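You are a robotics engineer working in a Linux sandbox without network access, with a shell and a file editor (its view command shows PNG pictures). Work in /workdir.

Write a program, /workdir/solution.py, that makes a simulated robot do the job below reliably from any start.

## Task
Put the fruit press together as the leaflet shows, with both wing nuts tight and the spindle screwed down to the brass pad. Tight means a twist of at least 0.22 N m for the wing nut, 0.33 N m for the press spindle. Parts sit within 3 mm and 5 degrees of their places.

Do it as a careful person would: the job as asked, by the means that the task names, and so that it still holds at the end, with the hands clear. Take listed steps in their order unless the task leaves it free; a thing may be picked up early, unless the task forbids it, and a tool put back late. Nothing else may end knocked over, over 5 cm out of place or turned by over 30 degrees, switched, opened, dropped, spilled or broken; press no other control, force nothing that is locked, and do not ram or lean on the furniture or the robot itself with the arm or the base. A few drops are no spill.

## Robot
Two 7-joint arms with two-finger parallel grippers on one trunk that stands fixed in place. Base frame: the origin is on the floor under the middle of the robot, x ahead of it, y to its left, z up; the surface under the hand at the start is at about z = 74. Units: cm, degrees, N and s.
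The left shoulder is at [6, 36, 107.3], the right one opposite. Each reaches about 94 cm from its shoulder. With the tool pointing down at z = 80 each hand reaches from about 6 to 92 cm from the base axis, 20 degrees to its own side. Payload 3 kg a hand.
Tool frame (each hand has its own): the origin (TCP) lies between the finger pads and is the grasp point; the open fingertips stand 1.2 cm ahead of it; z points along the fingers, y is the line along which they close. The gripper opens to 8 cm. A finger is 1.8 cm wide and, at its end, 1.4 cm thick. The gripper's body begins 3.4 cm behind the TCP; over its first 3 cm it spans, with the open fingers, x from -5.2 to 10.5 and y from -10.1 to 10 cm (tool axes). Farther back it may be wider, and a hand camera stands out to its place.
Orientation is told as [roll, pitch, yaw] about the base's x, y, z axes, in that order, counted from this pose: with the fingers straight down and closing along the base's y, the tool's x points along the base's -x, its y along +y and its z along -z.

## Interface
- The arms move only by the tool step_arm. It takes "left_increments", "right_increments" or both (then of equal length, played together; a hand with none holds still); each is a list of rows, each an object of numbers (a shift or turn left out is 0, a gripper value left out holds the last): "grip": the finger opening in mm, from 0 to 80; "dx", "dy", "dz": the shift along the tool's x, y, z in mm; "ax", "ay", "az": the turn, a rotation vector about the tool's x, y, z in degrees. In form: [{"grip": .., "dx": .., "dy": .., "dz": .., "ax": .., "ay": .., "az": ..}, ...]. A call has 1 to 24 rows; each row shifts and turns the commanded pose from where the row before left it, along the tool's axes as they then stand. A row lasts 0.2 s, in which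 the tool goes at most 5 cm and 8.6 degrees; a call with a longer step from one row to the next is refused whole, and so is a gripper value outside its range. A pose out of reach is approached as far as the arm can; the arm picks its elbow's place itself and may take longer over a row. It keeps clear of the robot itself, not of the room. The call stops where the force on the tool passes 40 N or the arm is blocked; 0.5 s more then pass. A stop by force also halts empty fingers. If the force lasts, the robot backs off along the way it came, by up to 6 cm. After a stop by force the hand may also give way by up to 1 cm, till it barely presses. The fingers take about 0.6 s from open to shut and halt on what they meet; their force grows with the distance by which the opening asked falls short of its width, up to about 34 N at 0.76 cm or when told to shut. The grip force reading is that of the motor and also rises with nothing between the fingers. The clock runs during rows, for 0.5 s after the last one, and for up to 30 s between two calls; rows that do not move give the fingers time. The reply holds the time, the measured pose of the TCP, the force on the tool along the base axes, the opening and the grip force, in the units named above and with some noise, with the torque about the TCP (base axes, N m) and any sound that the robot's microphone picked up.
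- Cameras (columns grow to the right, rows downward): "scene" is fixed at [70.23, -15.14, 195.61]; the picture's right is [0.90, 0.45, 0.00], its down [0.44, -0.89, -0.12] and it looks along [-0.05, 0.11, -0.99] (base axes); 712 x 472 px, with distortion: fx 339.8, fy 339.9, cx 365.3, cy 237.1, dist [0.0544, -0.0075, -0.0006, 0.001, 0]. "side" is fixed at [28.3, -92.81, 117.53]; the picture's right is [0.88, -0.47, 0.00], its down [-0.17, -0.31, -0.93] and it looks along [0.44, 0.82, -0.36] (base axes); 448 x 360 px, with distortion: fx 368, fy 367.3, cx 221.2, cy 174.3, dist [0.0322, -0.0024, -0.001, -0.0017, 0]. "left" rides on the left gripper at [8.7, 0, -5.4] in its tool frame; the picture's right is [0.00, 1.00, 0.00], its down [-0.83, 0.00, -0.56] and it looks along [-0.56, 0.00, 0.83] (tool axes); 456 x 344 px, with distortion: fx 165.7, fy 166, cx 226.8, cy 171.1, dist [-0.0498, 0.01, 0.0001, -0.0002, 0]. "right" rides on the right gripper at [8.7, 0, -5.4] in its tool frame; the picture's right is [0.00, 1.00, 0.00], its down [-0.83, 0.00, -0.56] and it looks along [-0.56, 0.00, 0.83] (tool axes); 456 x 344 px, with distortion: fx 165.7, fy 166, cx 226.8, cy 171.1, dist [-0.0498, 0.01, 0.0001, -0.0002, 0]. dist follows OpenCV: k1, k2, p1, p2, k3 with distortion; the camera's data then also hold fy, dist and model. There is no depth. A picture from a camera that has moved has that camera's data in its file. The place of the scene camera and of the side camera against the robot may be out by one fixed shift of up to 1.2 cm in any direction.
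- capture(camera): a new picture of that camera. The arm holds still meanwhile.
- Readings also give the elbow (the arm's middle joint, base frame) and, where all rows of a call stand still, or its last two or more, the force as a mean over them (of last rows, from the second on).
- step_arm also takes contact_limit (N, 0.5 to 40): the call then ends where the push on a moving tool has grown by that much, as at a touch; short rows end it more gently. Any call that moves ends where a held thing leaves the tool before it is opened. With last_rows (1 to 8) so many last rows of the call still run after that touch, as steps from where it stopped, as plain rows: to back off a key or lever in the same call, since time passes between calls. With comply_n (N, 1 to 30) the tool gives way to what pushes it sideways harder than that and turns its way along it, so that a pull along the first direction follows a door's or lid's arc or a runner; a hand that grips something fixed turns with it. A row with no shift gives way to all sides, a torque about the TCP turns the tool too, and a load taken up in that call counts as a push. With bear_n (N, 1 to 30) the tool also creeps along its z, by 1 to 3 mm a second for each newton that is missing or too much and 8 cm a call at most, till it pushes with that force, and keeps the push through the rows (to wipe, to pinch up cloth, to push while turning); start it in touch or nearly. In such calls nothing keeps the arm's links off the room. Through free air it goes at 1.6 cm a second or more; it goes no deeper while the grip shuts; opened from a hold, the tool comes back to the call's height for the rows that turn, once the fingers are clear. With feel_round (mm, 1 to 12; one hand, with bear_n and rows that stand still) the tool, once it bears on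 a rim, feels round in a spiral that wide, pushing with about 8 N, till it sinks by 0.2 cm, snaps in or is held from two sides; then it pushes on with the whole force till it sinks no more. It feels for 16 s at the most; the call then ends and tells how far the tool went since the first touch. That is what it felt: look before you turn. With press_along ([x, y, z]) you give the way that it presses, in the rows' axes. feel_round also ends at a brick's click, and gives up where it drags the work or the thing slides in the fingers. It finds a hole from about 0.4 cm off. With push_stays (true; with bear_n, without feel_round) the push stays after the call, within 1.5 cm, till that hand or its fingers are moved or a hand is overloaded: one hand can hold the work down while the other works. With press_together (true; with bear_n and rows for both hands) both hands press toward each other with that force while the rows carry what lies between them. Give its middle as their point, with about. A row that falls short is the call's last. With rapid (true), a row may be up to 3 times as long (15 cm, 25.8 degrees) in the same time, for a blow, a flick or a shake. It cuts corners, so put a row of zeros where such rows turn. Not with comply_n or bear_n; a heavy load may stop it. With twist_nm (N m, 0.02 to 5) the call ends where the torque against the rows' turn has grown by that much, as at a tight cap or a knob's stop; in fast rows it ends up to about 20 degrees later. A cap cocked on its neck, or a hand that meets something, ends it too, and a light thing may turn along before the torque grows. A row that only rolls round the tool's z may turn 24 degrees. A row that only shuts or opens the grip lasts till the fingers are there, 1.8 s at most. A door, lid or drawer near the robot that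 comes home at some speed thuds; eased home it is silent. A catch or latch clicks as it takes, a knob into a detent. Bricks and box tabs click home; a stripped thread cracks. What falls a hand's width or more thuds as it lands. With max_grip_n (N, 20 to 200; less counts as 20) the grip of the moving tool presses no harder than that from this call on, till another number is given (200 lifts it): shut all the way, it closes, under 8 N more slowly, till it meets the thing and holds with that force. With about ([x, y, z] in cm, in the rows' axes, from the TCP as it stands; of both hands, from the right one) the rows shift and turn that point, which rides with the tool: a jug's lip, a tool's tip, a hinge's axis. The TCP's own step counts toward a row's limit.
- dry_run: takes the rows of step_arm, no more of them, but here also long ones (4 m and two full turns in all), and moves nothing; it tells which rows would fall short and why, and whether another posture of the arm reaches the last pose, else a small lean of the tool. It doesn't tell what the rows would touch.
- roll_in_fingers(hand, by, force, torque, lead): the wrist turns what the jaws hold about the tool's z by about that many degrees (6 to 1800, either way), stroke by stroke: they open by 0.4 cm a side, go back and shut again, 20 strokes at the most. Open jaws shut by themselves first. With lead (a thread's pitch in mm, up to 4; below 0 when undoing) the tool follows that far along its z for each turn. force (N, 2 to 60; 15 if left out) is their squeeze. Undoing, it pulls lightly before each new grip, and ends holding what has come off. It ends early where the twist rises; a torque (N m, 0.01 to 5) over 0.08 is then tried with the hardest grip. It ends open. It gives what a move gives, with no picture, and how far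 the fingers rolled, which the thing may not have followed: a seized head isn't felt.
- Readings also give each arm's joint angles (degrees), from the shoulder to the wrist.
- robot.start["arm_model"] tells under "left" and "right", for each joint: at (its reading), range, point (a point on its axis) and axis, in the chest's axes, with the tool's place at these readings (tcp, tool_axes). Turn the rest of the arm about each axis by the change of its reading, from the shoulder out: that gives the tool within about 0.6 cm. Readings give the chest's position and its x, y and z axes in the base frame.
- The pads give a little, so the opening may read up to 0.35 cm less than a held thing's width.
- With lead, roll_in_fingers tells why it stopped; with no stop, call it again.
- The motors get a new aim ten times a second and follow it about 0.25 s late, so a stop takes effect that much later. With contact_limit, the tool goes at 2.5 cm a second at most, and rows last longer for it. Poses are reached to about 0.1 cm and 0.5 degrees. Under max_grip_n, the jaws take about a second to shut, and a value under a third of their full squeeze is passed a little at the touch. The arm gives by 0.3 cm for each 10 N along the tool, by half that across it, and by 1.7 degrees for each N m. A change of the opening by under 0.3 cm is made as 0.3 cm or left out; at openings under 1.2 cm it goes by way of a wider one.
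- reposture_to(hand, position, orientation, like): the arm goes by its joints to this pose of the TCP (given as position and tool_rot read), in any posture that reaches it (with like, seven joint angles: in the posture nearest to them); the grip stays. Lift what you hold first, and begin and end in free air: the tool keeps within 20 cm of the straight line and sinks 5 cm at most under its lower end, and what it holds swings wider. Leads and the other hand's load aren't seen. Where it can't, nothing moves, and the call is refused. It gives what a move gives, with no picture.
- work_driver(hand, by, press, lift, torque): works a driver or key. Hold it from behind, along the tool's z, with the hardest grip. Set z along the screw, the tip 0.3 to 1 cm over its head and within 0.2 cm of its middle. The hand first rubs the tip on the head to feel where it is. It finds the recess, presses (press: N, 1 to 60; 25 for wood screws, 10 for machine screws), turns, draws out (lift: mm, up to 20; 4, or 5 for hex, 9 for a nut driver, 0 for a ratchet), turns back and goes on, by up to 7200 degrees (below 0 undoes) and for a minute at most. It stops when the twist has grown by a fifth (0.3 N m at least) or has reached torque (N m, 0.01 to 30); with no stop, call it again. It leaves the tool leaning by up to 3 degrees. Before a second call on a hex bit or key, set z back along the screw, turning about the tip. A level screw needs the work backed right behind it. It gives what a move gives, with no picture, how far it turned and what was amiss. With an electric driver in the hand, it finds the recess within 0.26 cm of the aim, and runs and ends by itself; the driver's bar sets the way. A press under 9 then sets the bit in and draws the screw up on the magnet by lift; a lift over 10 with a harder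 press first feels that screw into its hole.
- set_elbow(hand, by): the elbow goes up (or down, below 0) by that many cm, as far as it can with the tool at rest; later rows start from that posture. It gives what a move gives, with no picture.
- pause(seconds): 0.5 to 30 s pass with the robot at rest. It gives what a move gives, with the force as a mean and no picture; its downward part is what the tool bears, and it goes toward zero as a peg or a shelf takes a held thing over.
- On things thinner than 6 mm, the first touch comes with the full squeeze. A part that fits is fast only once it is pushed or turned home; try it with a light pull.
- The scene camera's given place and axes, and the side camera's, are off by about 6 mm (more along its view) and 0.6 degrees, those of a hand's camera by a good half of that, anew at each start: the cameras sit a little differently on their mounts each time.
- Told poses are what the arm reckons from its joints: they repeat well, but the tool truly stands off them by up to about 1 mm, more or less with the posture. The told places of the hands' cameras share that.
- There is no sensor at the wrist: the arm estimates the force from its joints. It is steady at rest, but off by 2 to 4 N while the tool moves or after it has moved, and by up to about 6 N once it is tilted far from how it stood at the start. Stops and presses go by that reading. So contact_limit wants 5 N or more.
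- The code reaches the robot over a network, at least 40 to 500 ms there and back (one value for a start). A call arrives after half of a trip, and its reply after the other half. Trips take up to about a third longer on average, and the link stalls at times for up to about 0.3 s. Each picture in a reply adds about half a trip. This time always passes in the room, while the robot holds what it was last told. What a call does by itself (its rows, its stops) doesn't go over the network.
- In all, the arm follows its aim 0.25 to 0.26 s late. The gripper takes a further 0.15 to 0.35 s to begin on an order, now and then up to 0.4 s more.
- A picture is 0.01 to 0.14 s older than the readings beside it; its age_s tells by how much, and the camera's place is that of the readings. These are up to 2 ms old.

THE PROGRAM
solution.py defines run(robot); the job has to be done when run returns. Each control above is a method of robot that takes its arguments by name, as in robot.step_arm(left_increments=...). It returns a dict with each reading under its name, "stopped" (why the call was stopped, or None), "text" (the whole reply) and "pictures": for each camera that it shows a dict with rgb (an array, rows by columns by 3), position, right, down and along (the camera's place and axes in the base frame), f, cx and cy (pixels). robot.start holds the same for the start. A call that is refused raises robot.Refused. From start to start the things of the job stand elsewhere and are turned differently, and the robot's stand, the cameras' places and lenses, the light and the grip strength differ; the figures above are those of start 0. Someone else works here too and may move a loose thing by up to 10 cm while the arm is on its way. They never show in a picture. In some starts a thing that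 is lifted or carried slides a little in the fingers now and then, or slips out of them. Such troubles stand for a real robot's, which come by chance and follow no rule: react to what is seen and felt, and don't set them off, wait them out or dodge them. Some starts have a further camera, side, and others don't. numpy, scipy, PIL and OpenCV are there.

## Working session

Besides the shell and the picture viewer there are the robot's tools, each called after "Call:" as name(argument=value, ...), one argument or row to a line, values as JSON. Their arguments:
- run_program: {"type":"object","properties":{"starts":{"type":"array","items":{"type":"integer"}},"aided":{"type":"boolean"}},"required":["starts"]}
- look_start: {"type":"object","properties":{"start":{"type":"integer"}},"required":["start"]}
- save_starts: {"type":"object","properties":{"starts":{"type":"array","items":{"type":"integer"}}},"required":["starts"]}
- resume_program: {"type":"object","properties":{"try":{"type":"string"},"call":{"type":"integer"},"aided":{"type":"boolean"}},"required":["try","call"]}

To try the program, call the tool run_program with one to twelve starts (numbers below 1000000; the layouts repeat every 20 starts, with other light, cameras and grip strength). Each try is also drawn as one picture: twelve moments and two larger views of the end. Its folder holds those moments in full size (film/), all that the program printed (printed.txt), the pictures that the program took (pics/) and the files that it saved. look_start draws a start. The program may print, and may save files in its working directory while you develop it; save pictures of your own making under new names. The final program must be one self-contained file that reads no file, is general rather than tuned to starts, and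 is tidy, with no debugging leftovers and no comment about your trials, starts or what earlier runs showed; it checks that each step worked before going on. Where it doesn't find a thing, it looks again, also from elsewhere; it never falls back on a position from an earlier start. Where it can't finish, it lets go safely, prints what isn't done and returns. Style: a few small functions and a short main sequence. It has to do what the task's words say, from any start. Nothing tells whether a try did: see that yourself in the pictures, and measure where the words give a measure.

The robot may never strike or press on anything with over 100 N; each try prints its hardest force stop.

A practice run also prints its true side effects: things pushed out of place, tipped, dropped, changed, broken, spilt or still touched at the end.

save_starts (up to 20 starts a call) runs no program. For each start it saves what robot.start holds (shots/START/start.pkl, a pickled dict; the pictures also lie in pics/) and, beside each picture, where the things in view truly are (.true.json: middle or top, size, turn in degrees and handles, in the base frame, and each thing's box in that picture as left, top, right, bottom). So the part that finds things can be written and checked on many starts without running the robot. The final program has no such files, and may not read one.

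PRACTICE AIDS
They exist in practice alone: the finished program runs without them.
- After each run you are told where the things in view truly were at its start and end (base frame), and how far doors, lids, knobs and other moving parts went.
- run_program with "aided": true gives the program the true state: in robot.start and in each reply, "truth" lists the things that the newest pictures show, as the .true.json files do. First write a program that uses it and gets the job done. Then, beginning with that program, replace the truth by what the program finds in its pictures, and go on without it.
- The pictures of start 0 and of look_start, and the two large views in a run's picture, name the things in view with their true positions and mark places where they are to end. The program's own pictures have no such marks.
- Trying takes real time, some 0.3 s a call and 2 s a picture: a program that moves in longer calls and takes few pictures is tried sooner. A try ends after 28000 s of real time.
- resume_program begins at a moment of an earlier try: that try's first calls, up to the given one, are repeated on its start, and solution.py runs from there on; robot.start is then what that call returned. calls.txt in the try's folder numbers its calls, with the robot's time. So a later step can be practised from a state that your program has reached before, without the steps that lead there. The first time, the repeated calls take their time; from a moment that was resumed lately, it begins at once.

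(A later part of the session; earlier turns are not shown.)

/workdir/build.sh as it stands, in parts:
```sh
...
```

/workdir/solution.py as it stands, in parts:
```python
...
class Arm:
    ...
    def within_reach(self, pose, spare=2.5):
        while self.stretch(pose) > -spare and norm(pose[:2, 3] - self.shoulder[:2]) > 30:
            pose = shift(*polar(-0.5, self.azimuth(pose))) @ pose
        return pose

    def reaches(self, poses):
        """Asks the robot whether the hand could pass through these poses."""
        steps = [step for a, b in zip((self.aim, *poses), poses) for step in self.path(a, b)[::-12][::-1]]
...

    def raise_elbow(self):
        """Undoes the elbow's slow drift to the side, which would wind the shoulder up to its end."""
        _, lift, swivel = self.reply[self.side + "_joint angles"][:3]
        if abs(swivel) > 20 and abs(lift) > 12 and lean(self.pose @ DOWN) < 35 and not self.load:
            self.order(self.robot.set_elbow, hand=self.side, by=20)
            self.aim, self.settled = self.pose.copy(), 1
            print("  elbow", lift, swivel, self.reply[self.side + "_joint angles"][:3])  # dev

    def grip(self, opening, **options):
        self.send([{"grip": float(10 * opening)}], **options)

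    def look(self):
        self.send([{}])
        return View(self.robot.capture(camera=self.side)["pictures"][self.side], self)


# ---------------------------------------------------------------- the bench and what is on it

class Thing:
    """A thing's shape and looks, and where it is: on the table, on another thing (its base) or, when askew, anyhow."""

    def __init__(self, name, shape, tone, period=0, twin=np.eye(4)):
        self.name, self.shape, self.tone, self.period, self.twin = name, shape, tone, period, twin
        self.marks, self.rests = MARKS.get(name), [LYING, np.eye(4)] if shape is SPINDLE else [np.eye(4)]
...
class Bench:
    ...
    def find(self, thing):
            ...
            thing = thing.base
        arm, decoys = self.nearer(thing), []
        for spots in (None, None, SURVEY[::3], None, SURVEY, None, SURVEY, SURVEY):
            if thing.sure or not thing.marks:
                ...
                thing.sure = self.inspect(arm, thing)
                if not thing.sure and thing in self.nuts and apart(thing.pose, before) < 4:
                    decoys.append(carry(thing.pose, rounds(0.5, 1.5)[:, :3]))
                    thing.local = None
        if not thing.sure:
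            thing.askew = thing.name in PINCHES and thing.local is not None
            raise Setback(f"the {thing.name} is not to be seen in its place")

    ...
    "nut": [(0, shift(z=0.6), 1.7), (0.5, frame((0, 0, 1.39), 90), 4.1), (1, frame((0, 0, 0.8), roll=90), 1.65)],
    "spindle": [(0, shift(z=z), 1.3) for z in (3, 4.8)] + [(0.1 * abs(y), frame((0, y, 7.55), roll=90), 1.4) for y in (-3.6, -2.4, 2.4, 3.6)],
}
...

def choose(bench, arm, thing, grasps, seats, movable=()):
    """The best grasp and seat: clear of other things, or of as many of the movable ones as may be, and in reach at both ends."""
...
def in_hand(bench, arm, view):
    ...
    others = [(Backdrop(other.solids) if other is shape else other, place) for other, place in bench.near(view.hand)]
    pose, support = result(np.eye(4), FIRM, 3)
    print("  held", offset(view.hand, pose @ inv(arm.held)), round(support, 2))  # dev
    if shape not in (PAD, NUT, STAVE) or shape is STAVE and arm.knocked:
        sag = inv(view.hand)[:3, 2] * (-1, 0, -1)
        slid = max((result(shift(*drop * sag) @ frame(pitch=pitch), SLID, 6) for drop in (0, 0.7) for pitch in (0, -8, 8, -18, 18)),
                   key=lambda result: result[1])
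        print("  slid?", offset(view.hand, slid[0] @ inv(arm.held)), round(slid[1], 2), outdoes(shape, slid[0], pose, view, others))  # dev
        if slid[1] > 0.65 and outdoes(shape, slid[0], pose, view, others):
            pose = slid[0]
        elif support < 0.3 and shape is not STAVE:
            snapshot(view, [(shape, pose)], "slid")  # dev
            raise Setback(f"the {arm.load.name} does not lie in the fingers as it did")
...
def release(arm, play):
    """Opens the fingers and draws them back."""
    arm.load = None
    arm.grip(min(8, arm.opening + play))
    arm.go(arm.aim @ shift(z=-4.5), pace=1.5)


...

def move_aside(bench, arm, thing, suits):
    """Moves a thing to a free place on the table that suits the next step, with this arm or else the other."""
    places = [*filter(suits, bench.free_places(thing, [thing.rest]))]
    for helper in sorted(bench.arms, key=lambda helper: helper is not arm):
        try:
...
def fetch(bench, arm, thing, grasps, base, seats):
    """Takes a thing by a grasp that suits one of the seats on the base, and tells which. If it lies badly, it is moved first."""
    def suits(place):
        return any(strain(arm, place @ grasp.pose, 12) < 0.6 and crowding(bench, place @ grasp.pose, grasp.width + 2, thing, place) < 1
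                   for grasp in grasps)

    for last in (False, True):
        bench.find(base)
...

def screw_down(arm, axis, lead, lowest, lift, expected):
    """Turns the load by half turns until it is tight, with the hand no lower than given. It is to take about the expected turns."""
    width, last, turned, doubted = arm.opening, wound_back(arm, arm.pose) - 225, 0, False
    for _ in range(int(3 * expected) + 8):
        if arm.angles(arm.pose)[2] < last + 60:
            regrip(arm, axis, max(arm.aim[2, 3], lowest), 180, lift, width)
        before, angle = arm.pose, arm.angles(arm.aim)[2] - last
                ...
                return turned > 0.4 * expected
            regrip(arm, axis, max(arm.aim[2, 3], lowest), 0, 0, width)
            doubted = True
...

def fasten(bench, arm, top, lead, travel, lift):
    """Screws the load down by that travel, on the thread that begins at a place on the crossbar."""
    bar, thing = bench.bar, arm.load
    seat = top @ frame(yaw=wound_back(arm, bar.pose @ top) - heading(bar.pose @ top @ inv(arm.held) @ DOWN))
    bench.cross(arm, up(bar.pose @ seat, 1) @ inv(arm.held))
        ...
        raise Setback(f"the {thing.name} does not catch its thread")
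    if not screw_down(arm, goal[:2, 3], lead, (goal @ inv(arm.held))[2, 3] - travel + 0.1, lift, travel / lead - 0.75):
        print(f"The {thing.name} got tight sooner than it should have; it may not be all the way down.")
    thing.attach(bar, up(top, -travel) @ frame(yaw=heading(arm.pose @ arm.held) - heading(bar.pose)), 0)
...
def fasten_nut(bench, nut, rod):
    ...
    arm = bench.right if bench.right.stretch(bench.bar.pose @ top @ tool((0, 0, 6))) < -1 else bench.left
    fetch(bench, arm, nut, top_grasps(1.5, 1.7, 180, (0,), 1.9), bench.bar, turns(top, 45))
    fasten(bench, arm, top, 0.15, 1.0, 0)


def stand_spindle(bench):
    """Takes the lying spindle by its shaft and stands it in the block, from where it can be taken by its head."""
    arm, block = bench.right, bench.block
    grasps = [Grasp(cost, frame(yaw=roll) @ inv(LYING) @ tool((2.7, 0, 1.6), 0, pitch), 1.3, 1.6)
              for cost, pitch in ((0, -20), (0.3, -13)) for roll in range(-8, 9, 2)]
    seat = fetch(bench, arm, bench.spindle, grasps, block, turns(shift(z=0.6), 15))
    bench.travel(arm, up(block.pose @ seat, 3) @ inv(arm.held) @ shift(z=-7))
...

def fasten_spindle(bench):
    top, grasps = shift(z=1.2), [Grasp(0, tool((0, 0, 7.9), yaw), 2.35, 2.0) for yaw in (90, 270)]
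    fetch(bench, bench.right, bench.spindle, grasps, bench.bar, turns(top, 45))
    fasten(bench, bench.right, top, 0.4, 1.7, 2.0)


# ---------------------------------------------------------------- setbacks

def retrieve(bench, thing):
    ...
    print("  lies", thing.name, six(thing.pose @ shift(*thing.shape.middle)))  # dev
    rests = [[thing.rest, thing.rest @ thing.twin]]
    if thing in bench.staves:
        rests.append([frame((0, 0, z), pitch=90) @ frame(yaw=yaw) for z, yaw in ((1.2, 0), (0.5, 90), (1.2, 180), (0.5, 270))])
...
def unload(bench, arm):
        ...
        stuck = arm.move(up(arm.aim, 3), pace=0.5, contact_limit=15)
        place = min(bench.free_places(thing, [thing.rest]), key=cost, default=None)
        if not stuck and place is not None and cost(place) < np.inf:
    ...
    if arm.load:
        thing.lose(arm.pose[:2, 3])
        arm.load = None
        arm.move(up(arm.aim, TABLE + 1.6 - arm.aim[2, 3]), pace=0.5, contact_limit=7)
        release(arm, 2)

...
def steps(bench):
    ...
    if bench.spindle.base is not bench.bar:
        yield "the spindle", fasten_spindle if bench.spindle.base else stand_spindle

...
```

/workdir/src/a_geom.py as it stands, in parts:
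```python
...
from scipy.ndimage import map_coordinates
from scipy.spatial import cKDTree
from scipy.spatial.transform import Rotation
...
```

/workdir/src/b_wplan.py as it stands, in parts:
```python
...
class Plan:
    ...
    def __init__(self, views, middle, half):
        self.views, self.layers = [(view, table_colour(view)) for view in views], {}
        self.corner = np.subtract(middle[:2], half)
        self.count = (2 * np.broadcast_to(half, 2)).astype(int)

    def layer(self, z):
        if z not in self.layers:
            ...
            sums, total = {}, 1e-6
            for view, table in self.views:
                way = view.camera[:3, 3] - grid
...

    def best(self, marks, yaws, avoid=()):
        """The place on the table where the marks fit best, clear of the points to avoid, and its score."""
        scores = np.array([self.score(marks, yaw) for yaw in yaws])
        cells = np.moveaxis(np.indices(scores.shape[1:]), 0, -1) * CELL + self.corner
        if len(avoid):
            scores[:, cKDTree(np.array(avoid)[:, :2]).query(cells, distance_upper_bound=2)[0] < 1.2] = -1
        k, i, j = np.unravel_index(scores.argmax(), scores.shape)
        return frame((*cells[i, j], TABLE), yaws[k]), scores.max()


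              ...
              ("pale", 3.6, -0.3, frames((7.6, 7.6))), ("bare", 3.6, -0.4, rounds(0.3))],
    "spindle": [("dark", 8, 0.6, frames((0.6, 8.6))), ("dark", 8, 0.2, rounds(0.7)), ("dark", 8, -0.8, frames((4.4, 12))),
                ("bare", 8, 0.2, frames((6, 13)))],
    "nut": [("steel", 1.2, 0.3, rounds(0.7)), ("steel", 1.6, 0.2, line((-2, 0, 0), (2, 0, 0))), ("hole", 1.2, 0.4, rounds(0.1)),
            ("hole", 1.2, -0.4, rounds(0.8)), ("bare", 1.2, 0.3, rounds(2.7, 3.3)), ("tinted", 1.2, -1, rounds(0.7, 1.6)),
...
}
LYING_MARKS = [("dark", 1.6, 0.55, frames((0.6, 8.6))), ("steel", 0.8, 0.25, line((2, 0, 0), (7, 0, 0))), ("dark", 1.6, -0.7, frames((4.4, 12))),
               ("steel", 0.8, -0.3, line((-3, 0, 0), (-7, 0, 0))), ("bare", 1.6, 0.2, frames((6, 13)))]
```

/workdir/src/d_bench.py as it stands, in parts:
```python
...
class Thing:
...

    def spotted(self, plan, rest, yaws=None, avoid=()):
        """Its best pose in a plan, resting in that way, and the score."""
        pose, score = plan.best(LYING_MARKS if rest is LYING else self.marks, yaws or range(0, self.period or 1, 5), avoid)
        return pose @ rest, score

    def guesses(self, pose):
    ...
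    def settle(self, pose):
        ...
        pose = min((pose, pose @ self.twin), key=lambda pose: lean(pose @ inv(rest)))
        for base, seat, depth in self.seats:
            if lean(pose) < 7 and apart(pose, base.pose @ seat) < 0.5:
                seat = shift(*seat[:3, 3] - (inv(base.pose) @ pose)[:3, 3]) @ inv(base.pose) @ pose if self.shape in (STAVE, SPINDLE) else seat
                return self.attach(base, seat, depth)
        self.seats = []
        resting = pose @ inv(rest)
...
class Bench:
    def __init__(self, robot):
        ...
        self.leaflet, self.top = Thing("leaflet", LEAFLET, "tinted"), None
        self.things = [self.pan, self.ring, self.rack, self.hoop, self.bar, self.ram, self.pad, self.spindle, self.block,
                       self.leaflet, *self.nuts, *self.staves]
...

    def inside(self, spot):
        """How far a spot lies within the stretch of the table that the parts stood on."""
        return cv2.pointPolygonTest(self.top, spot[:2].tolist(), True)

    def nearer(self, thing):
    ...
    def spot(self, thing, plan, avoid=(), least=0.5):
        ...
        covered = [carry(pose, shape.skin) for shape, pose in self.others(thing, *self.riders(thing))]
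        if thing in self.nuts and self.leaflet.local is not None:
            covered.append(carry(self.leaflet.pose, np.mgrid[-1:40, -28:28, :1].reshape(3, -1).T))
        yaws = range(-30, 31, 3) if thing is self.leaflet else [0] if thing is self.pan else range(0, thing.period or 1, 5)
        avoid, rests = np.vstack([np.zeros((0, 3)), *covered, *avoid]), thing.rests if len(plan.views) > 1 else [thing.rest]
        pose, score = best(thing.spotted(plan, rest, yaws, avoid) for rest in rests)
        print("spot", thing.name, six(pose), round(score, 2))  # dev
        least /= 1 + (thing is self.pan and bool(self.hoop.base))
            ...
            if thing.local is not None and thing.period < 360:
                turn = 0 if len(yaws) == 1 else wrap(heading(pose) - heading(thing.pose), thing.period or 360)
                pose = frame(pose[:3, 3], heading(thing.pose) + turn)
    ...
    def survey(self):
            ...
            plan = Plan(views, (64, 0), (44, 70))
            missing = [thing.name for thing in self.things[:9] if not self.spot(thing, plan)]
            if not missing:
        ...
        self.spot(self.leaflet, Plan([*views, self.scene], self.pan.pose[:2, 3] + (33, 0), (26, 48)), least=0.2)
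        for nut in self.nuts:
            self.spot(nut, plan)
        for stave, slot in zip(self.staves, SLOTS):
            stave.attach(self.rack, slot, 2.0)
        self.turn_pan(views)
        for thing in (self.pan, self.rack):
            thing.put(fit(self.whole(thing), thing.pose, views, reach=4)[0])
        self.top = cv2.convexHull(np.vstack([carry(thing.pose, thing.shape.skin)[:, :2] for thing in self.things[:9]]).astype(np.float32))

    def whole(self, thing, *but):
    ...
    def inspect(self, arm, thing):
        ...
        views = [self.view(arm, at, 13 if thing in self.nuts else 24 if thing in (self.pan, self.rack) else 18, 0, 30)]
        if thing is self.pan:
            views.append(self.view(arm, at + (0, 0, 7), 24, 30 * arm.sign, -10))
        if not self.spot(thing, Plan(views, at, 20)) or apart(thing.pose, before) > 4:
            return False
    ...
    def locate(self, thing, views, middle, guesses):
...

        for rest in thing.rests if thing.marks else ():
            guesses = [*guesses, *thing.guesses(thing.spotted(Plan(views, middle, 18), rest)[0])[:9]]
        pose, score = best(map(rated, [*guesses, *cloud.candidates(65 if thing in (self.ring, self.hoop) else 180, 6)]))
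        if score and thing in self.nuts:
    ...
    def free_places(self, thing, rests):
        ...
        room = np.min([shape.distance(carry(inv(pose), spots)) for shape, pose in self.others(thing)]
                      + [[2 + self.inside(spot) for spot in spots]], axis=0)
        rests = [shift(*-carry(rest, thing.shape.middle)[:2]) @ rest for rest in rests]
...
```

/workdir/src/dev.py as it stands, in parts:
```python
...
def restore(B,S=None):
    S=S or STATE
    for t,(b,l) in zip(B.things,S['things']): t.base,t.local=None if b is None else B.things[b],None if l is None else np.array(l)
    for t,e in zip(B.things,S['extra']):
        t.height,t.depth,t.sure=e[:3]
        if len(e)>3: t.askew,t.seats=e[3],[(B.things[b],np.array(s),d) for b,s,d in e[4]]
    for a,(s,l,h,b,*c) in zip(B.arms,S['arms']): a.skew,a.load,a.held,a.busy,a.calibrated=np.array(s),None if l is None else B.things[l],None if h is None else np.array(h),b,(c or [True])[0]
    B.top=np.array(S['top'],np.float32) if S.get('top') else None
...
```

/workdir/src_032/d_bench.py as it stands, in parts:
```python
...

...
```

View /workdir/tmp/a.png

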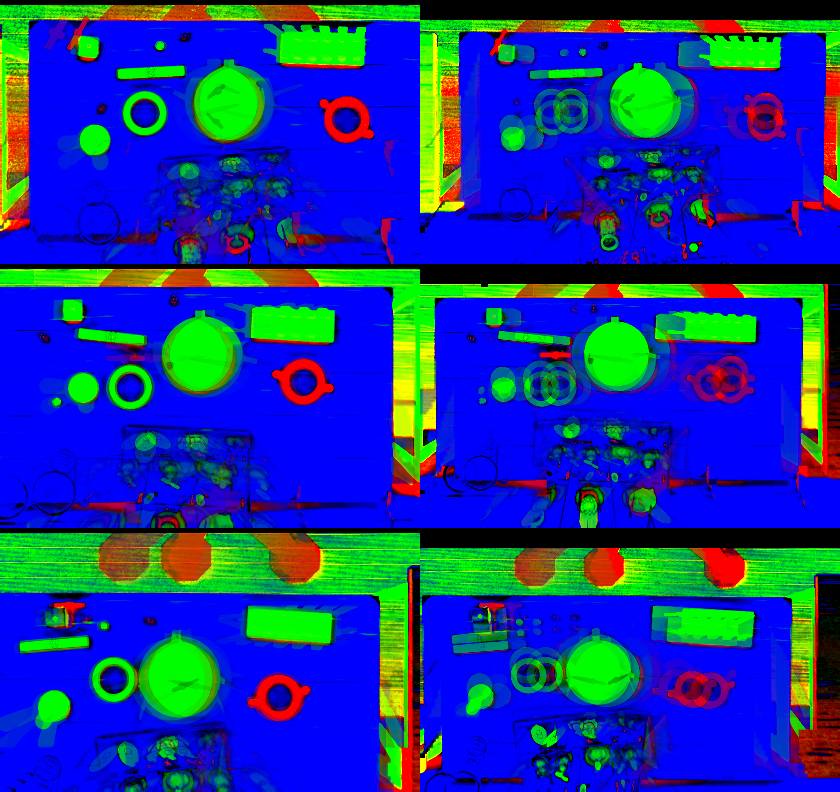

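```bash
cd /workdir && cat > tmp/e7.py <<'E'
import sys;sys.path.insert(0,'tmp')
from ed import sub
sub('a_','from scipy.spatial import cKDTree','from scipy.spatial import ConvexHull, cKDTree')
sub('b_wplan','''LYING_MARKS = [("dark", 1.6, 0.55, frames((0.6, 8.6))), ("steel", 0.8, 0.25, line((2, 0, 0), (7, 0, 0))), ("dark", 1.6, -0.7, frames((4.4, 12))),
               ("steel", 0.8, -0.3, line((-3, 0, 0), (-7, 0, 0))), ("bare", 1.6, 0.2, frames((6, 13)))]
''','''LYING_MARKS = [("dark", 1.6, 0.7, frames((0.6, 8.6))), ("steel", 0.8, 0.3, line((2, 0, 0), (7, 0, 0))),
               ("dark", 1.6, -0.7, frames((4.4, 12))), ("steel", 0.8, -0.3, line((-3, 0, 0), (-7, 0, 0)))]
''')
sub('b_wplan','''    "spindle": [("dark", 8, 0.6, frames((0.6, 8.6))), ("dark", 8, 0.2, rounds(0.7)), ("dark", 8, -0.8, frames((4.4, 12))),
                ("bare", 8, 0.2, frames((6, 13)))],
''','''    "spindle": [("dark", 8, 0.75, frames((0.6, 8.6))), ("dark", 8, 0.25, rounds(0.7)), ("dark", 8, -1, frames((4.4, 12)))],
''')
sub('b_wplan','''    def best(self, marks, yaws, avoid=()):
        """The place on the table where the marks fit best, clear of the points to avoid, and its score."""
        scores = np.array([self.score(marks, yaw) for yaw in yaws])
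        cells = np.moveaxis(np.indices(scores.shape[1:]), 0, -1) * CELL + self.corner
        if len(avoid):
            scores[:, cKDTree(np.array(avoid)[:, :2]).query(cells, distance_upper_bound=2)[0] < 1.2] = -1
        k, i, j = np.unravel_index(scores.argmax(), scores.shape)
        return frame((*cells[i, j], TABLE), yaws[k]), scores.max()
''','''    def best(self, marks, yaws, handicap):
        """The place on the table where the marks fit best, given a handicap for each cell, and its score."""
        scores = np.array([self.score(marks, yaw) for yaw in yaws])
        k, i, j = np.unravel_index((scores - handicap).argmax(), scores.shape)
        return frame((*self.cells[i, j], TABLE), yaws[k]), scores[k, i, j]
''')
sub('b_wplan','''        self.views, self.layers = [(view, table_colour(view)) for view in views], {}
''','''        self.views, self.tables, self.layers = views, [table_colour(view) for view in views], {}
''')
sub('b_wplan','''        self.count = (2 * np.broadcast_to(half, 2)).astype(int)
''','''        self.count = (2 * np.broadcast_to(half, 2)).astype(int)
        self.cells = np.moveaxis(np.indices(3 * self.count), 0, -1) * CELL + self.corner
''')
sub('b_wplan','for view, table in self.views:','for view, table in zip(self.views, self.tables):')
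sub('d_','''    def spotted(self, plan, rest, yaws=None, avoid=()):
        """Its best pose in a plan, resting in that way, and the score."""
        pose, score = plan.best(LYING_MARKS if rest is LYING else self.marks, yaws or range(0, self.period or 1, 5), avoid)
        return pose @ rest, score
''','''    def spotted(self, plan, handicap=0):
        """Its best pose in a plan, and the score. Its edges tell in which way it rests."""
        yaws = {"leaflet": range(-30, 31, 3), "pan": [0]}.get(self.name, range(0, self.period or 1, 5))
        found = []
        for rest in self.rests:
            place, score = plan.best(LYING_MARKS if rest is LYING else self.marks, yaws, handicap)
            support = fit(self.shape, place @ rest, plan.views, reach=4, pivot=place)[1] if len(self.rests) > 1 else 0
            if support: print("   rest", six(place), round(score, 2), round(support, 2))  # dev
            found.append(((place @ rest, score), score + support))
        return best(found)[0]
''')
sub('d_','''        return cv2.pointPolygonTest(self.top, spot[:2].tolist(), True)
''','''        return -(spots[..., :2] @ self.top[:, :2].T + self.top[:, 2]).max(-1)

    def outline_top(self):
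        parts = [carry(pose, shape.skin)[:, :2] for shape, pose in self.others(self.leaflet, *self.nuts)]
        self.top = ConvexHull(np.vstack(parts)).equations
''')
sub('d_','''    def inside(self, spot):
        """How far a spot lies''','''    def inside(self, spots):
        """How far spots lie''')
sub('d_','[[2 + self.inside(spot) for spot in spots]]','[2 + self.inside(spots)]')
sub('d_','''        if thing in self.nuts and self.leaflet.local is not None:
            covered.append(carry(self.leaflet.pose, np.mgrid[-1:40, -28:28, :1].reshape(3, -1).T))
        yaws = range(-30, 31, 3) if thing is self.leaflet else [0] if thing is self.pan else range(0, thing.period or 1, 5)
        avoid, rests = np.vstack([np.zeros((0, 3)), *covered, *avoid]), thing.rests if len(plan.views) > 1 else [thing.rest]
        pose, score = best(thing.spotted(plan, rest, yaws, avoid) for rest in rests)
''','''        if thing is not self.leaflet and self.leaflet.local is not None:
            covered.append(carry(self.leaflet.pose, np.mgrid[-1:40, -28:28, :1].reshape(3, -1).T))
        gap = cKDTree(np.vstack([np.zeros((1, 3)), *covered, *avoid])[:, :2]).query(plan.cells, distance_upper_bound=2)[0]
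        remote = 0 if self.top is None else np.clip(-8 - self.inside(plan.cells), 0, 15)
        pose, score = thing.spotted(plan, 9 * (gap < 1.2) + 0.025 * remote)
''')
sub('d_','''turn = 0 if len(yaws) == 1 else''','''turn = 0 if thing is self.pan else''')
sub('d_','''for thing in self.things[:9] if not self.spot(thing, plan)]''','''for thing in self.things[:8] if not self.spot(thing, plan)]''')
sub('d_','''        for nut in self.nuts:
            self.spot(nut, plan)
        for stave, slot in zip(self.staves, SLOTS):
            stave.attach(self.rack, slot, 2.0)
        self.turn_pan(views)
        for thing in (self.pan, self.rack):
            thing.put(fit(self.whole(thing), thing.pose, views, reach=4)[0])
        self.top = cv2.convexHull(np.vstack([carry(thing.pose, thing.shape.skin)[:, :2] for thing in self.things[:9]]).astype(np.float32))
''','''        self.outline_top()
        for thing in (self.spindle, *self.nuts):
            self.spot(thing, plan)
        for stave, slot in zip(self.staves, SLOTS):
            stave.attach(self.rack, slot, 2.0)
        self.turn_pan(views)
        for thing in (self.pan, self.rack):
            thing.put(fit(self.whole(thing), thing.pose, views, reach=4)[0])
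        self.outline_top()
''')
sub('d_','self.pad, self.spindle, self.block,','self.pad, self.block, self.spindle,')
sub('d_','''        for rest in thing.rests if thing.marks else ():
            guesses = [*guesses, *thing.guesses(thing.spotted(Plan(views, middle, 18), rest)[0])[:9]]
''','''        if thing.marks:
            guesses = [*guesses, *thing.guesses(thing.spotted(Plan(views, middle, 18))[0])[:9]]
''')
sub('d_','''        if thing is self.pan:
            views.append(self.view(arm, at + (0, 0, 7), 24, 30 * arm.sign, -10))
''','''        if thing in (self.pan, self.spindle):
            views.append(self.view(arm, at + (0, 0, 7 if thing is self.pan else 2), 24 if thing is self.pan else 20, 30 * arm.sign, -10))
''')
sub('dev','''    S=S or STATE
''','''    S=S or STATE
    if S.get('top') and np.ndim(S['top'])==3 or not S.get('top'):
        S=dict(S);sw=lambda L:L[:7]+[L[8],L[7]]+L[9:];ix={7:8,8:7}
        S['things']=[(ix.get(b,b),l) for b,l in sw(S['things'])];S['extra']=[(*e[:4],[(ix.get(b,b),s,d) for b,s,d in e[4]]) if len(e)>3 else e for e in sw(S['extra'])]
        S['arms']=[(s,ix.get(l,l),*r) for s,l,*r in S['arms']];S['top']=ConvexHull(np.array(S['top'])[:,0]).equations.tolist() if S.get('top') else None
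''')
sub('dev',"np.array(S['top'],np.float32)","np.array(S['top'])")
E
python3 tmp/e7.py && sed -i "s/        B.top=cv2.convexHull.*/        B.outline_top()/" tmp/sl.py && sed -i "s/    B.top=cv2.convexHull.*/    B.outline_top()/" tmp/t10.py && ./build.sh && cat > tmp/t30.py <<'E'
from mf import *
import mf,time
L=[]
sl.print=lambda *a,**k:L.append(a)
runs=sys.argv[1:] or sorted(set(r.split('/')[1] for r in glob.glob('runs/025_*')+glob.glob('runs/03[12]_*')))
for run in runs:
    fs=sorted(glob.glob(f'runs/{run}/pics/*_left.png')+glob.glob(f'runs/{run}/pics/*_right.png'),key=lambda f:int(f.split('/')[-1].split('_')[0]))[2:9]
    V=[mk((f,None,np.eye(4))) for f in fs];B=Bench(FakeRobot(2));B.scene=View(geo.loadpic(f'runs/{run}/pics/000_scene.png'));L.clear()
    B.overview=lambda arm,spots:V[:4] if arm is B.right else V[4:]
    B.survey()
    print(run,*['%.2f/%.2f(%.0f,%.0f)'%(a[2],a[3],*a[1][:2]) for a in L if 'rest' in a[0]],'LYING' if B.spindle.rest is LYING else 'STANDS',*['nut %.2f(%.0f,%.0f)'%(a[3],*a[2][:2]) for a in L if a[0]=='spot' and a[1]=='nut'],flush=True)
E
time python3 tmp/t30.py
```

```text
025_start0 0.85/0.46(58,-46) 0.69/0.20(86,41) LYING nut 0.98(60,-19) nut 0.82(65,-20)
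025_start1 0.75/0.76(60,-41) 0.88/0.36(74,69) LYING nut 0.86(45,-5) nut 0.83(49,-21)
025_start2 0.92/0.76(34,-49) 0.83/0.29(47,-69) LYING nut 1.11(33,-32) nut 1.08(39,-16)
025_start3 0.95/0.59(73,-52) 0.59/0.27(90,34) LYING nut 0.76(56,7) nut 0.72(64,-20)
031_start40 0.84/0.44(58,-46) 0.69/0.28(85,41) LYING nut 0.87(60,-19) nut 0.60(65,-20)
031_start47 0.85/0.53(43,-35) 0.64/0.36(43,-38) LYING nut 0.93(41,-12) nut 0.84(62,-29)
031_start49 0.78/0.51(45,-46) 0.79/0.39(46,-46) LYING nut 0.86(51,-20) nut 0.67(50,-42)
031_start51 0.85/0.54(42,-56) 0.82/0.33(43,-54) LYING nut 1.03(77,-35) nut 0.90(38,-45)
032_start12 0.93/0.81(59,-53) 0.88/0.31(36,66) LYING nut 1.06(43,-12) nut 0.85(46,-17)
032_start13 0.92/0.59(64,-50) 0.57/0.23(75,25) LYING nut 0.92(52,-9) nut 0.91(47,-31)
032_start14 0.65/0.30(25,34) 0.81/0.17(29,30) STANDS nut 0.99(32,-9) nut 0.92(56,-36)
032_start15 0.56/0.40(28,-13) 0.97/0.87(50,-25) STANDS nut 1.10(32,-12) nut 1.03(44,-55)
real	2m54.179s
user	2m53.070s
sys	0m1.892s
```

```bash
cd /workdir && grep -n "spot nut\|spot spindle" runs/031_start49/log.txt | head -4; cat > tmp/e8.py <<'E'
import sys;sys.path.insert(0,'tmp')
from ed import sub
sub('b_wplan','''    def best(self, marks, yaws, handicap):
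        """The place on the table where the marks fit best, given a handicap for each cell, and its score."""
        scores = np.array([self.score(marks, yaw) for yaw in yaws])
        k, i, j = np.unravel_index((scores - handicap).argmax(), scores.shape)
        return frame((*self.cells[i, j], TABLE), yaws[k]), scores[k, i, j]
''','''    def peaks(self, marks, yaws, handicap, count):
        """The places on the table where the marks fit best, given a handicap for each cell, and their scores."""
        scores = np.array([self.score(marks, yaw) for yaw in yaws]) - handicap
        for _ in range(count):
            k, i, j = np.unravel_index(scores.argmax(), scores.shape)
            yield frame((*self.cells[i, j], TABLE), yaws[k]), scores[k, i, j]
            scores[:, norm(self.cells - self.cells[i, j], axis=2) < 6] = -9
''')
sub('d_','''        found = []
        for rest in self.rests:
            place, score = plan.best(LYING_MARKS if rest is LYING else self.marks, yaws, handicap)
            support = fit(self.shape, place @ rest, plan.views, reach=4, pivot=place)[1] if len(self.rests) > 1 else 0
            if support: print("   rest", six(place), round(score, 2), round(support, 2))  # dev
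            found.append(((place @ rest, score), score + support))
        return best(found)[0]
''','''        if self.shape is not SPINDLE:
            return next(plan.peaks(self.marks, yaws, handicap, 1))
        found = []
        for rest, marks in zip(self.rests, (LYING_MARKS, self.marks)):
            for place, score in plan.peaks(marks, yaws, handicap, 4):
                supports = sorted(fit(self.shape, place @ rest, [view], reach=4, pivot=place)[1] for view in plan.views if score > 0.4)
                print("   rest", six(place), round(score, 2), np.array(supports[-3:]))  # dev
                found.append(((place @ rest, score), score + sum(supports[-2:])))
        return best(found)[0]
''')
E
python3 tmp/e8.py && ./build.sh && sed -i "s|'%.2f/%.2f(%.0f,%.0f)'%(a\[2\],a\[3\],\*a\[1\]\[:2\]) for a in L if 'rest' in a\[0\]\]|'%.2f/%.2f(%.0f,%.0f)'%(a[2],sum(a[3][-2:]),*a[1][:2]) for a in sorted([a for a in L if 'rest' in a[0]],key=lambda a:-a[2]-sum(a[3][-2:]))[:3]]|" tmp/t30.py && time python3 tmp/t30.py
```

```text
10:spot spindle [ 45.33 -46.    74.     0.     0.     0.  ] 0.78
13:spot nut [ 50.67 -20.33  74.     0.     0.    90.  ] 0.86
14:spot nut [ 50.33 -41.67  74.     0.     0.    45.  ] 0.67
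573:spot nut [ 51. -41.  74.   0.   0. 110.] 0.74
025_start0 0.85/1.39(58,-46) 0.69/0.81(86,41) 0.42/0.74(78,39) LYING nut 0.98(60,-19) nut 0.82(65,-20)
025_start1 0.75/1.68(60,-41) 0.64/1.02(74,69) 0.64/0.80(76,48) LYING nut 0.86(45,-5) nut 0.83(49,-21)
025_start2 0.92/1.37(34,-49) 0.81/0.65(47,-69) 0.62/0.84(27,-51) LYING nut 1.11(33,-32) nut 1.08(39,-16)
025_start3 0.95/1.59(73,-52) 0.59/0.84(90,34) 0.57/0.84(49,54) LYING nut 0.76(56,7) nut 0.72(64,-20)
031_start40 0.84/1.15(58,-46) 0.69/0.82(85,41) 0.63/0.71(72,-68) LYING nut 0.87(60,-19) nut 0.60(65,-20)
031_start47 0.85/1.30(43,-35) 0.64/0.75(43,-38) 0.56/0.68(31,37) LYING nut 0.93(41,-12) nut 0.84(62,-29)
031_start49 0.78/1.41(45,-46) 0.79/1.11(46,-46) 0.46/0.95(37,-7) LYING nut 0.86(51,-20) nut 0.67(50,-42)
031_start51 0.85/1.37(42,-56) 0.82/0.68(43,-54) 0.53/0.69(38,32) LYING nut 1.03(77,-35) nut 0.90(38,-45)
032_start12 0.93/1.71(59,-53) 0.44/0.95(37,-8) 0.48/0.78(70,19) LYING nut 1.06(43,-12) nut 0.85(46,-17)
032_start13 0.92/1.51(64,-50) 0.46/1.12(37,-8) 0.40/1.01(78,19) LYING nut 0.92(52,-9) nut 0.91(47,-31)
032_start14 0.71/0.81(36,-45) 0.51/0.94(42,44) 0.81/0.47(29,30) STANDS nut 0.99(32,-9) nut 0.92(56,-36)
032_start15 0.97/1.84(50,-25) 0.48/0.92(28,-5) 0.56/0.83(28,-13) STANDS nut 1.10(32,-12) nut 1.03(44,-55)
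real	2m31.205s
user	2m30.601s
sys	0m1.423s
```

```bash
cd /workdir && cat > tmp/e9.py <<'E'
import sys;sys.path.insert(0,'tmp')
from ed import sub
sub('d_','score + sum(supports[-2:])))','score + sum(supports[-2:] + 2 * supports[-1:]) / 2))')
sub('d_','''        arm, decoys = self.nearer(thing), []
''','''        arm, decoys, last = self.nearer(thing), [], thing.local
''')
sub('d_','''                if not thing.sure and thing in self.nuts and apart(thing.pose, before) < 4:
                    decoys.append(carry(thing.pose, rounds(0.5, 1.5)[:, :3]))
                    thing.local = None
        if not thing.sure:
            thing.askew = thing.name in PINCHES and thing.local is not None
''','''                if not thing.sure and thing.shape in (NUT, SPINDLE) and apart(thing.pose, before) < 4:
                    decoys.append(carry(before @ inv(thing.rest_like(before)), rounds(0.5, 1.5)[:, :3]))
                    thing.local = None
        if not thing.sure:
            if thing.name in PINCHES and last is not None:
                thing.lay(last, askew=True)
''')
sub('d_','''            thing.put(fit(self.whole(thing), thing.pose, views, reach=4)[0])
        self.outline_top()
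''','''            thing.put(fit(self.whole(thing), thing.pose, views, reach=4)[0])
        self.find(self.spindle)
        self.spindle.sure = False
        self.outline_top()
''')
# the arm
sub('c_','''            pose = shift(*polar(-0.5, self.azimuth(pose))) @ pose
        return pose
''','''            pose = shift(*polar(-0.5, self.azimuth(pose))) @ pose
        while self.stretch(pose) < -50:
            pose = up(pose, 1)
        return pose
''')
sub('c_','''    def raise_elbow(self):
        """Undoes the elbow's slow drift to the side, which would wind the shoulder up to its end."""
        _, lift, swivel = self.reply[self.side + "_joint angles"][:3]
        if abs(swivel) > 20 and abs(lift) > 12 and lean(self.pose @ DOWN) < 35 and not self.load:
            self.order(self.robot.set_elbow, hand=self.side, by=20)
            self.aim, self.settled = self.pose.copy(), 1
            print("  elbow", lift, swivel, self.reply[self.side + "_joint angles"][:3])  # dev
''','''    def raise_elbow(self):
        """Undoes the elbow's slow drift to the side, which would wind the shoulder up to its end."""
        swing, lift, swivel = self.reply[self.side + "_joint angles"][:3]
        if self.load or lean(self.pose @ DOWN) > 35:
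            return
        if max(abs(swivel), abs(swing + self.sign * self.azimuth(self.pose))) > 65 and self.pose[0, 3] < 72:
            self.unwind()
        elif abs(swivel) > 20 and abs(lift) > 12:
            self.order(self.robot.set_elbow, hand=self.side, by=20)
            self.aim, self.settled = self.pose.copy(), 1
            print("  elbow", swing, lift, swivel, self.reply[self.side + "_joint angles"][:3])  # dev

    def unwind(self):
        """Rises high over everything, and goes by the joints into a posture with the elbow up."""
        before = self.reply[self.side + "_joint angles"]  # dev
        self.move(up(self.aim, max(0, TABLE + 33 - self.aim[2, 3])))
        high = self.within_reach(tool((*self.pose[:2, 3], TABLE + 33), heading(self.pose @ DOWN)))
        like = [-self.sign * self.azimuth(high), -15, 0, 135, 0, 60, np.clip(self.sign * self.twist(high) - 45, -200, 110)]
        self.order(self.robot.reposture_to, hand=self.side, position=high[:3, 3].tolist(), orientation=[0, 0, float(heading(high @ DOWN))],
                   like=list(map(float, like)))
        self.aim, self.settled = self.pose.copy(), 1
        print("  unwind", before, self.reply[self.side + "_joint angles"], six(self.pose @ DOWN), self.reply["stopped"])  # dev
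''')
# in hand
sub('e_','''    pose, support = result(np.eye(4), FIRM, 3)
''','''    if shape is SPINDLE:
        pose, support = best(fit(shape, view.hand @ arm.held @ frame(yaw=yaw), [view], (0, 0, 0, 0, 0, 3), 5, others) for yaw in (0, 4, -4))
        print("  rolled", offset(view.hand @ arm.held, pose)[5], round(support, 2))  # dev
        arm.held = inv(view.hand) @ pose if support > 0.45 else arm.held
    pose, support = result(np.eye(4), FIRM, 3)
''')
sub('e_','''        slid = max((result(shift(*drop * sag) @ frame(pitch=pitch), SLID, 6) for drop in (0, 0.7) for pitch in (0, -8, 8, -18, 18)),
                   key=lambda result: result[1])
''','''        slid = best(result(shift(*drop * sag) @ frame(pitch=pitch), SLID, 6) for drop in (0, 0.6, 1.2) for pitch in (0, -8, 8, -18, 18))
''')
sub('e_','''        if slid[1] > 0.65 and outdoes(shape, slid[0], pose, view, others):
            pose = slid[0]
        elif support < 0.3 and shape is not STAVE:
''','''        gone = support < 0.3 and shape is not STAVE
        if slid[1] > 0.65 and outdoes(shape, slid[0], pose, view, others) or gone and slid[1] > 0.5:
            pose = slid[0]
        elif gone:
''')
# threads
sub('f_','''def screw_down(arm, axis, lead, lowest, lift, expected):
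    """Turns the load by half turns until it is tight, with the hand no lower than given. It is to take about the expected turns."""
''','''def screw_down(arm, axis, lead, heights, lift, expected):
    """Turns the load by half turns until it is tight, gripping it between those heights. It is to take about the expected turns."""
''')
sub('f_','regrip(arm, axis, max(arm.aim[2, 3], lowest), 180, lift, width)','regrip(arm, axis, np.clip(arm.aim[2, 3], *heights), 180, lift, width)')
sub('f_','regrip(arm, axis, max(arm.aim[2, 3], lowest), 0, 0, width)','regrip(arm, axis, np.clip(arm.aim[2, 3], *heights), 0, 0, width)')
sub('f_','''def fasten(bench, arm, top, lead, travel, lift):
    """Screws the load down by that travel, on the thread that begins at a place on the crossbar."""
    bar, thing = bench.bar, arm.load
''','''def fasten(bench, arm, thing, grasps, top, lead, travel, lift):
    """Takes a thing and screws it down by that travel, on the thread that begins at a place on the crossbar."""
    bar = bench.bar
    fetch(bench, arm, thing, grasps, bar, turns(top, 45))
''')
sub('f_','''    if not screw_down(arm, goal[:2, 3], lead, (goal @ inv(arm.held))[2, 3] - travel + 0.1, lift, travel / lead - 0.75):
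''','''    height = goal[2, 3] + grasps[0].pose[2, 3]
    if not screw_down(arm, goal[:2, 3], lead, (height - travel + 0.1, height - 0.2), lift, travel / lead - 0.75):
''')
sub('g_','''    fetch(bench, arm, nut, top_grasps(1.5, 1.7, 180, (0,), 1.9), bench.bar, turns(top, 45))
    fasten(bench, arm, top, 0.15, 1.0, 0)
''','''    fasten(bench, arm, nut, top_grasps(1.5, 1.7, 180, (0,), 1.9), top, 0.15, 1.0, 0)
''')
sub('g_','''    """Takes the lying spindle by its shaft and stands it in the block, from where it can be taken by its head."""''',
'''    """Takes the spindle by its shaft and stands it in the block, from where it can be taken by its head."""''')
sub('g_','''for cost, pitch in ((0, -20), (0.3, -13)) for roll in range(-8, 9, 2)]''','''for cost, pitch in ((0, -20), (0.3, -13))
              for roll in ((0,) if bench.spindle.rest is LYING else (0, 20, -20, 180, 160, 200))]''')
sub('g_','''def fasten_spindle(bench):
    top, grasps = shift(z=1.2), [Grasp(0, tool((0, 0, 7.9), yaw), 2.35, 2.0) for yaw in (90, 270)]
    fetch(bench, bench.right, bench.spindle, grasps, bench.bar, turns(top, 45))
    fasten(bench, bench.right, top, 0.4, 1.7, 2.0)
''','''def fasten_spindle(bench):
    arm, spindle, grasps = bench.right, bench.spindle, [Grasp(0, tool((0, 0, 7.9), yaw), 2.35, 2.0) for yaw in (90, 270)]
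    bench.find(spindle)
    if not handy(bench, arm, spindle, grasps, spindle.pose, np.inf):
        stand_spindle(bench)
    fasten(bench, arm, spindle, grasps, shift(z=1.2), 0.4, 1.7, 2.0)
''')
sub('g_','fasten_spindle if bench.spindle.base else stand_spindle','fasten_spindle')
sub('e_','''    def suits(place):
        return any(strain(arm, place @ grasp.pose, 12) < 0.6 and crowding(bench, place @ grasp.pose, grasp.width + 2, thing, place) < 1
                   for grasp in grasps)

''','')
sub('e_','move_aside(bench, arm, thing, suits)\n        else','move_aside(bench, arm, thing, grasps)\n        else')
sub('e_','''def move_aside(bench, arm, thing, suits):
    """Moves a thing to a free place on the table that suits the next step, with this arm or else the other."""
    places = [*filter(suits, bench.free_places(thing, [thing.rest]))]
''','''def move_aside(bench, arm, thing, grasps):
    """Moves a thing, with this arm or else the other, to a free place on the table where this arm can use one of the grasps."""
    places = [place for place in bench.free_places(thing, [thing.rest]) if handy(bench, arm, thing, grasps, place, 0.8)]
''')
sub('e_','''def choose(bench''','''def handy(bench, arm, thing, grasps, pose, limit):
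    """Whether one of the grasps, on the thing at that pose, stays under the limit in strain and in crowding."""
    return any(strain(arm, pose @ grasp.pose, 12) < limit and crowding(bench, pose @ grasp.pose, grasp.width + 2, thing, pose) < limit
               for grasp in grasps)


def choose(bench''')
sub('g_','bench.free_places(thing, [thing.rest]), key=cost','bench.free_places(thing, thing.rests), key=cost')
sub('g_','''        thing.lose(arm.pose[:2, 3])
        arm.load = None
        arm.move(up(arm.aim, TABLE + 1.6 - arm.aim[2, 3]), pace=0.5, contact_limit=7)
''','''        arm.load = None
        arm.move(up(arm.aim, TABLE + 1.6 - arm.aim[2, 3]), pace=0.5, contact_limit=7)
        thing.lay(arm.pose @ arm.held, askew=True)
''')
sub('g_','''    rests = [[thing.rest, thing.rest @ thing.twin]]
''','''    rests = [[rest, rest @ thing.twin] for rest in thing.rests]
''')
sub('e_','''    "spindle": [(0, shift(z=z), 1.3) for z in (3, 4.8)] + ''','''    "spindle": [(0, shift(z=z), 1.3) for z in (3, 4.8)] + [(1, frame((0, 0, 7.7), 90), 2.35)]
    + ''')
E
python3 tmp/e9.py && ./build.sh && python3 tmp/flake.py solution.py; cat tmp/ih2.py | head -40
```

```text
undefined STATE in restore
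unused ['ROD', 'lit', 'radii', 'restore', 'run', 'save', 'time', 'x']
long [821, 1027, 1092, 1191, 1267, 1733, 1770, 1771, 1773, 1790, 1793, 1798, 1799, 1804, 1809]
from mf import *
import time
D=pickle.load(open('tmp/ihD.pkl','rb'));sl.print=lambda *a,**k:None;sl.snapshot=lambda *a,**k:None
rng=np.random.default_rng(0);R=collections.defaultdict(list);t0=time.time()
for run,ch,op,es,sf,t in D:
    if not es or ch[0]!='stave' or es[0][0].endswith('start40/pics/151_left.png') or run[-2:] not in sys.argv[1:]: continue
    B=fake_bench(state(sf));name,a,b=ch;V=[mk(e,op) for e in es];hd=V[0].hand
    pick=frame(a[:3],a[5],a[4],a[3])@DOWN
    T=min((x for x in B.things if x.name==name and x.local is not None),key=lambda x:norm(x.middle[:2]-a[:2]))
    if name=='stave' and norm(T.middle[:2]-a[:2])>1.5: continue   # second leg of a relay
    if name=='stave': held=min((inv(tool((x,0,9.6+.006*abs(a[4])),0,a[4])) for x in (0,.6,-.6)),key=lambda h:apart(pick@h,T.pose))
    elif name in('ring','hoop'):
        hs=[inv(g.pose) for g in (wall_grasps(6.15,1.5,2.2) if name=='ring' else wall_grasps(6.1,1.45,2.1))]
        held=min(hs,key=lambda h:apart(pick@h,T.pose)+.1*lean(pick@h)+.01*abs(wrap(heading(pick@h)-heading(T.pose),180)))
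    elif name=='ram': held=inv(tool((0,0,10.1+.006*abs(a[4])),0,a[4]))
    else: held=inv(tool((0,0,1.5)))
    T.local=None;A=B.left;A.load=T
    for i,v in enumerate(V):
        for kind,sld in (('none',np.zeros(6)),('z.4',(0,0,.4,0,0,0)),('z.3p5',(0,0,.3,0,5*rng.choice([-1,1]),0)),('x.4',(.4*rng.choice([-1,1]),0,0,0,0,0)),('p12',(0,0,.2,0,12*rng.choice([-1,1]),0))):
            if kind!='none' and i>1: continue
            A.held=inv(nudge(sld))@held
            try: in_hand(B,A,v);e=offset(v.hand@held,v.hand@A.held)
            except Setback: e=np.full(6,np.nan)
            R[name,kind].append(e)
            if kind=='none' and not norm(e[:3])<.35: print('FP',name,i,e,v.file[9:])
for k,e in R.items():
    e=np.array(e);d=norm(e[:,:2],axis=1)
    print(k,len(e),'raise',np.isnan(d).sum(),'xy>.25',(d>.25).sum(),'z>.25',(abs(e[:,2])>.25).sum(),'tilt>2',(norm(e[:,3:5],axis=1)>2).sum(),'med',np.nanmedian(abs(e),0))
print(time.time()-t0)
```

```bash
cd /workdir && cat > tmp/e10.py <<'E'
import sys;sys.path.insert(0,'tmp')
from ed import sub
sub('d_','''        for base, seat, depth in self.seats:
            if lean(pose) < 7 and apart(pose, base.pose @ seat) < 0.5:
                seat = shift(*seat[:3, 3] - (inv(base.pose) @ pose)[:3, 3]) @ inv(base.pose) @ pose if self.shape in (STAVE, SPINDLE) else seat
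                return self.attach(base, seat, depth)
''','''        for base, seat, depth in self.seats:
            local, wobbly = inv(base.pose) @ pose, self.shape in (STAVE, SPINDLE)
            if lean(local) < (7 if wobbly else 4) and apart(local, seat) < 0.5:
                return self.attach(base, shift(*(seat - local)[:3, 3]) @ local if wobbly else seat, depth)
''')
sub('g_','''        arm.load = None
        arm.move(up(arm.aim, TABLE + 1.6''','''        thing.lose(arm.pose[:2, 3])
        arm.load = None
        arm.move(up(arm.aim, TABLE + 1.6''')
sub('g_','''    for _ in range(100):
        name, step, *args = next(steps(bench), (None, None))
        if not step or setbacks[name] >= 8:
''','''    for _ in range(150):
        name, step, *args = next(steps(bench), (None, None))
        progress = sum(thing.base in (bench.pan, bench.ring, bench.ram, bench.bar) for thing in bench.things)
        if not step or setbacks[progress] >= 10:
''')
sub('g_','setbacks[name] += 1','setbacks[progress] += 1')
E
python3 tmp/e10.py && ./build.sh && cat > tmp/t32.py <<'E'
from mf import *
sl.snapshot=lambda *a,**k:None
for run in ('032_start12','032_start13','025_start2'):
    E=load(run)[-22:];B=fake_bench(state(sorted(glob.glob(f'runs/{run}/state_*.txt'))[-1]));B.spindle.local=B.spindle.base=None;A=B.right;A.load=B.spindle
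    seen=0
    for e in E:
        h=hand(e);s=six(h@DOWN)
        if s[4]>55 and s[2]<85.5 and seen<2: A.held=inv(inv(LYING)@tool((2.7,0,1.6),0,-20)) if not seen else A.held;op=1.3;seen+=1
        elif abs(s[4])<2 and 98.5<s[2]<101 and 2<=seen<3: A.held=inv(tool((0,0,7.9),90));op=2.34;seen+=1
        else: continue
        print(run,e[0][-14:],s)
        h0=A.held
        try: in_hand(B,A,mk(e,op));print('  ->',offset(h0,A.held))
        except Setback as x: print(x)
E
python3 tmp/t32.py
```

```text
032_start12 /873_right.png [ 51.62 -42.14  85.34   1.04  64.6   30.41]
  rolled 2.5716431743923907 0.25
  held [ 0.19 -0.01  0.07  0.   -0.14 -0.01] 0.37
  slid? [ 0.15 -0.01  0.05 -0.01 -1.2  -0.03] 0.37 False
  -> [-0.13 -0.01  0.14  0.01 -0.14  0.01]
032_start12 /876_right.png [ 46.19 -45.21  83.93   1.05  64.74  30.9 ]
  rolled 5.317290255159901 0.62
  held [-0.01  0.01  0.03  0.08 -0.06 -0.12] 0.61
  slid? [-0.1   0.01 -0.04  0.08 -2.36 -0.24] 0.71 True
  -> [ 0.27  0.03 -0.1   0.07 -2.36  5.5 ]
032_start12 /905_right.png [  63.38   -5.23   99.6     0.32    0.39 -146.87]
  rolled 1.7636759517724359 0.23
  held [ 0.04  0.08  0.02 -0.01 -0.    0.18] 0.29
  slid? [ 0.08 -0.04  1.38  0.03  1.12  0.48] 0.84 True
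  -> [ 0.04 -0.24 -1.38 -1.12 -0.03 -0.48]
032_start13 1242_right.png [ 56.46 -42.05  85.36   0.51  64.82  32.29]
  rolled -3.393753607502796 0.25
  held [-0.09  0.02 -0.04 -0.    0.04  0.07] 0.34
  slid? [-0.15  0.02 -0.06 -0.12 -0.55  0.13] 0.39 False
  -> [ 0.08  0.01 -0.06 -0.06  0.04 -0.03]
032_start13 1245_right.png [ 51.21 -45.28  83.91   0.56  64.82  32.33]
  rolled -4.4903158767834706 0.66
  held [-0.03 -0.    0.03  0.01 -0.09  0.01] 0.71
  slid? [-0.06  0.   -0.02 -0.08 -1.45 -0.09] 0.72 False
  -> [-0.   -0.   -0.04 -0.01 -0.09 -4.48]
032_start13 1275_right.png [  70.85   -3.61   99.2    -0.03    0.01 -148.76]
  rolled -0.019515373295621998 0.51
  held [-0.12 -0.01 -0.02 -0.    0.1  -0.08] 0.82
  slid? [-0.03  0.01 -0.15 -0.    1.31 -0.18] 0.82 False
  -> [ 0.01  0.11  0.02 -0.1   0.    0.07]
025_start2 /842_right.png [ 41.47 -37.15  85.39  -0.17  64.89  29.91]
  rolled 1.0490566491848536 0.45
  held [-0.07  0.01 -0.03  0.01  0.01 -0.01] 0.62
  slid? [-0.09  0.02 -0.11  0.02 -1.75  0.01] 0.62 False
  -> [ 0.05  0.02 -0.05  0.    0.01  1.06]
025_start2 /845_right.png [ 36.08 -40.24  83.97   0.08  64.94  31.42]
  rolled 0.029039160907458922 0.74
  held [ 0.01  0.01 -0.01 -0.02 -0.04 -0.03] 0.72
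  slid? [-0.    0.01 -0.05 -0.05 -1.1  -0.06] 0.74 False
  -> [ 0.01  0.01  0.01  0.03 -0.04  0.02]
025_start2 /872_right.png [  51.94   -0.94   99.19   -0.2    -0.29 -137.24]
  rolled 0.16630611459911496 0.72
  held [ 0.    0.02  0.   -0.    0.1  -0.05] 0.76
  slid? [ 0.16  0.02 -0.09 -0.01  0.91  0.05] 0.84 False
  -> [-0.02 -0.02 -0.   -0.1   0.    0.22]
```

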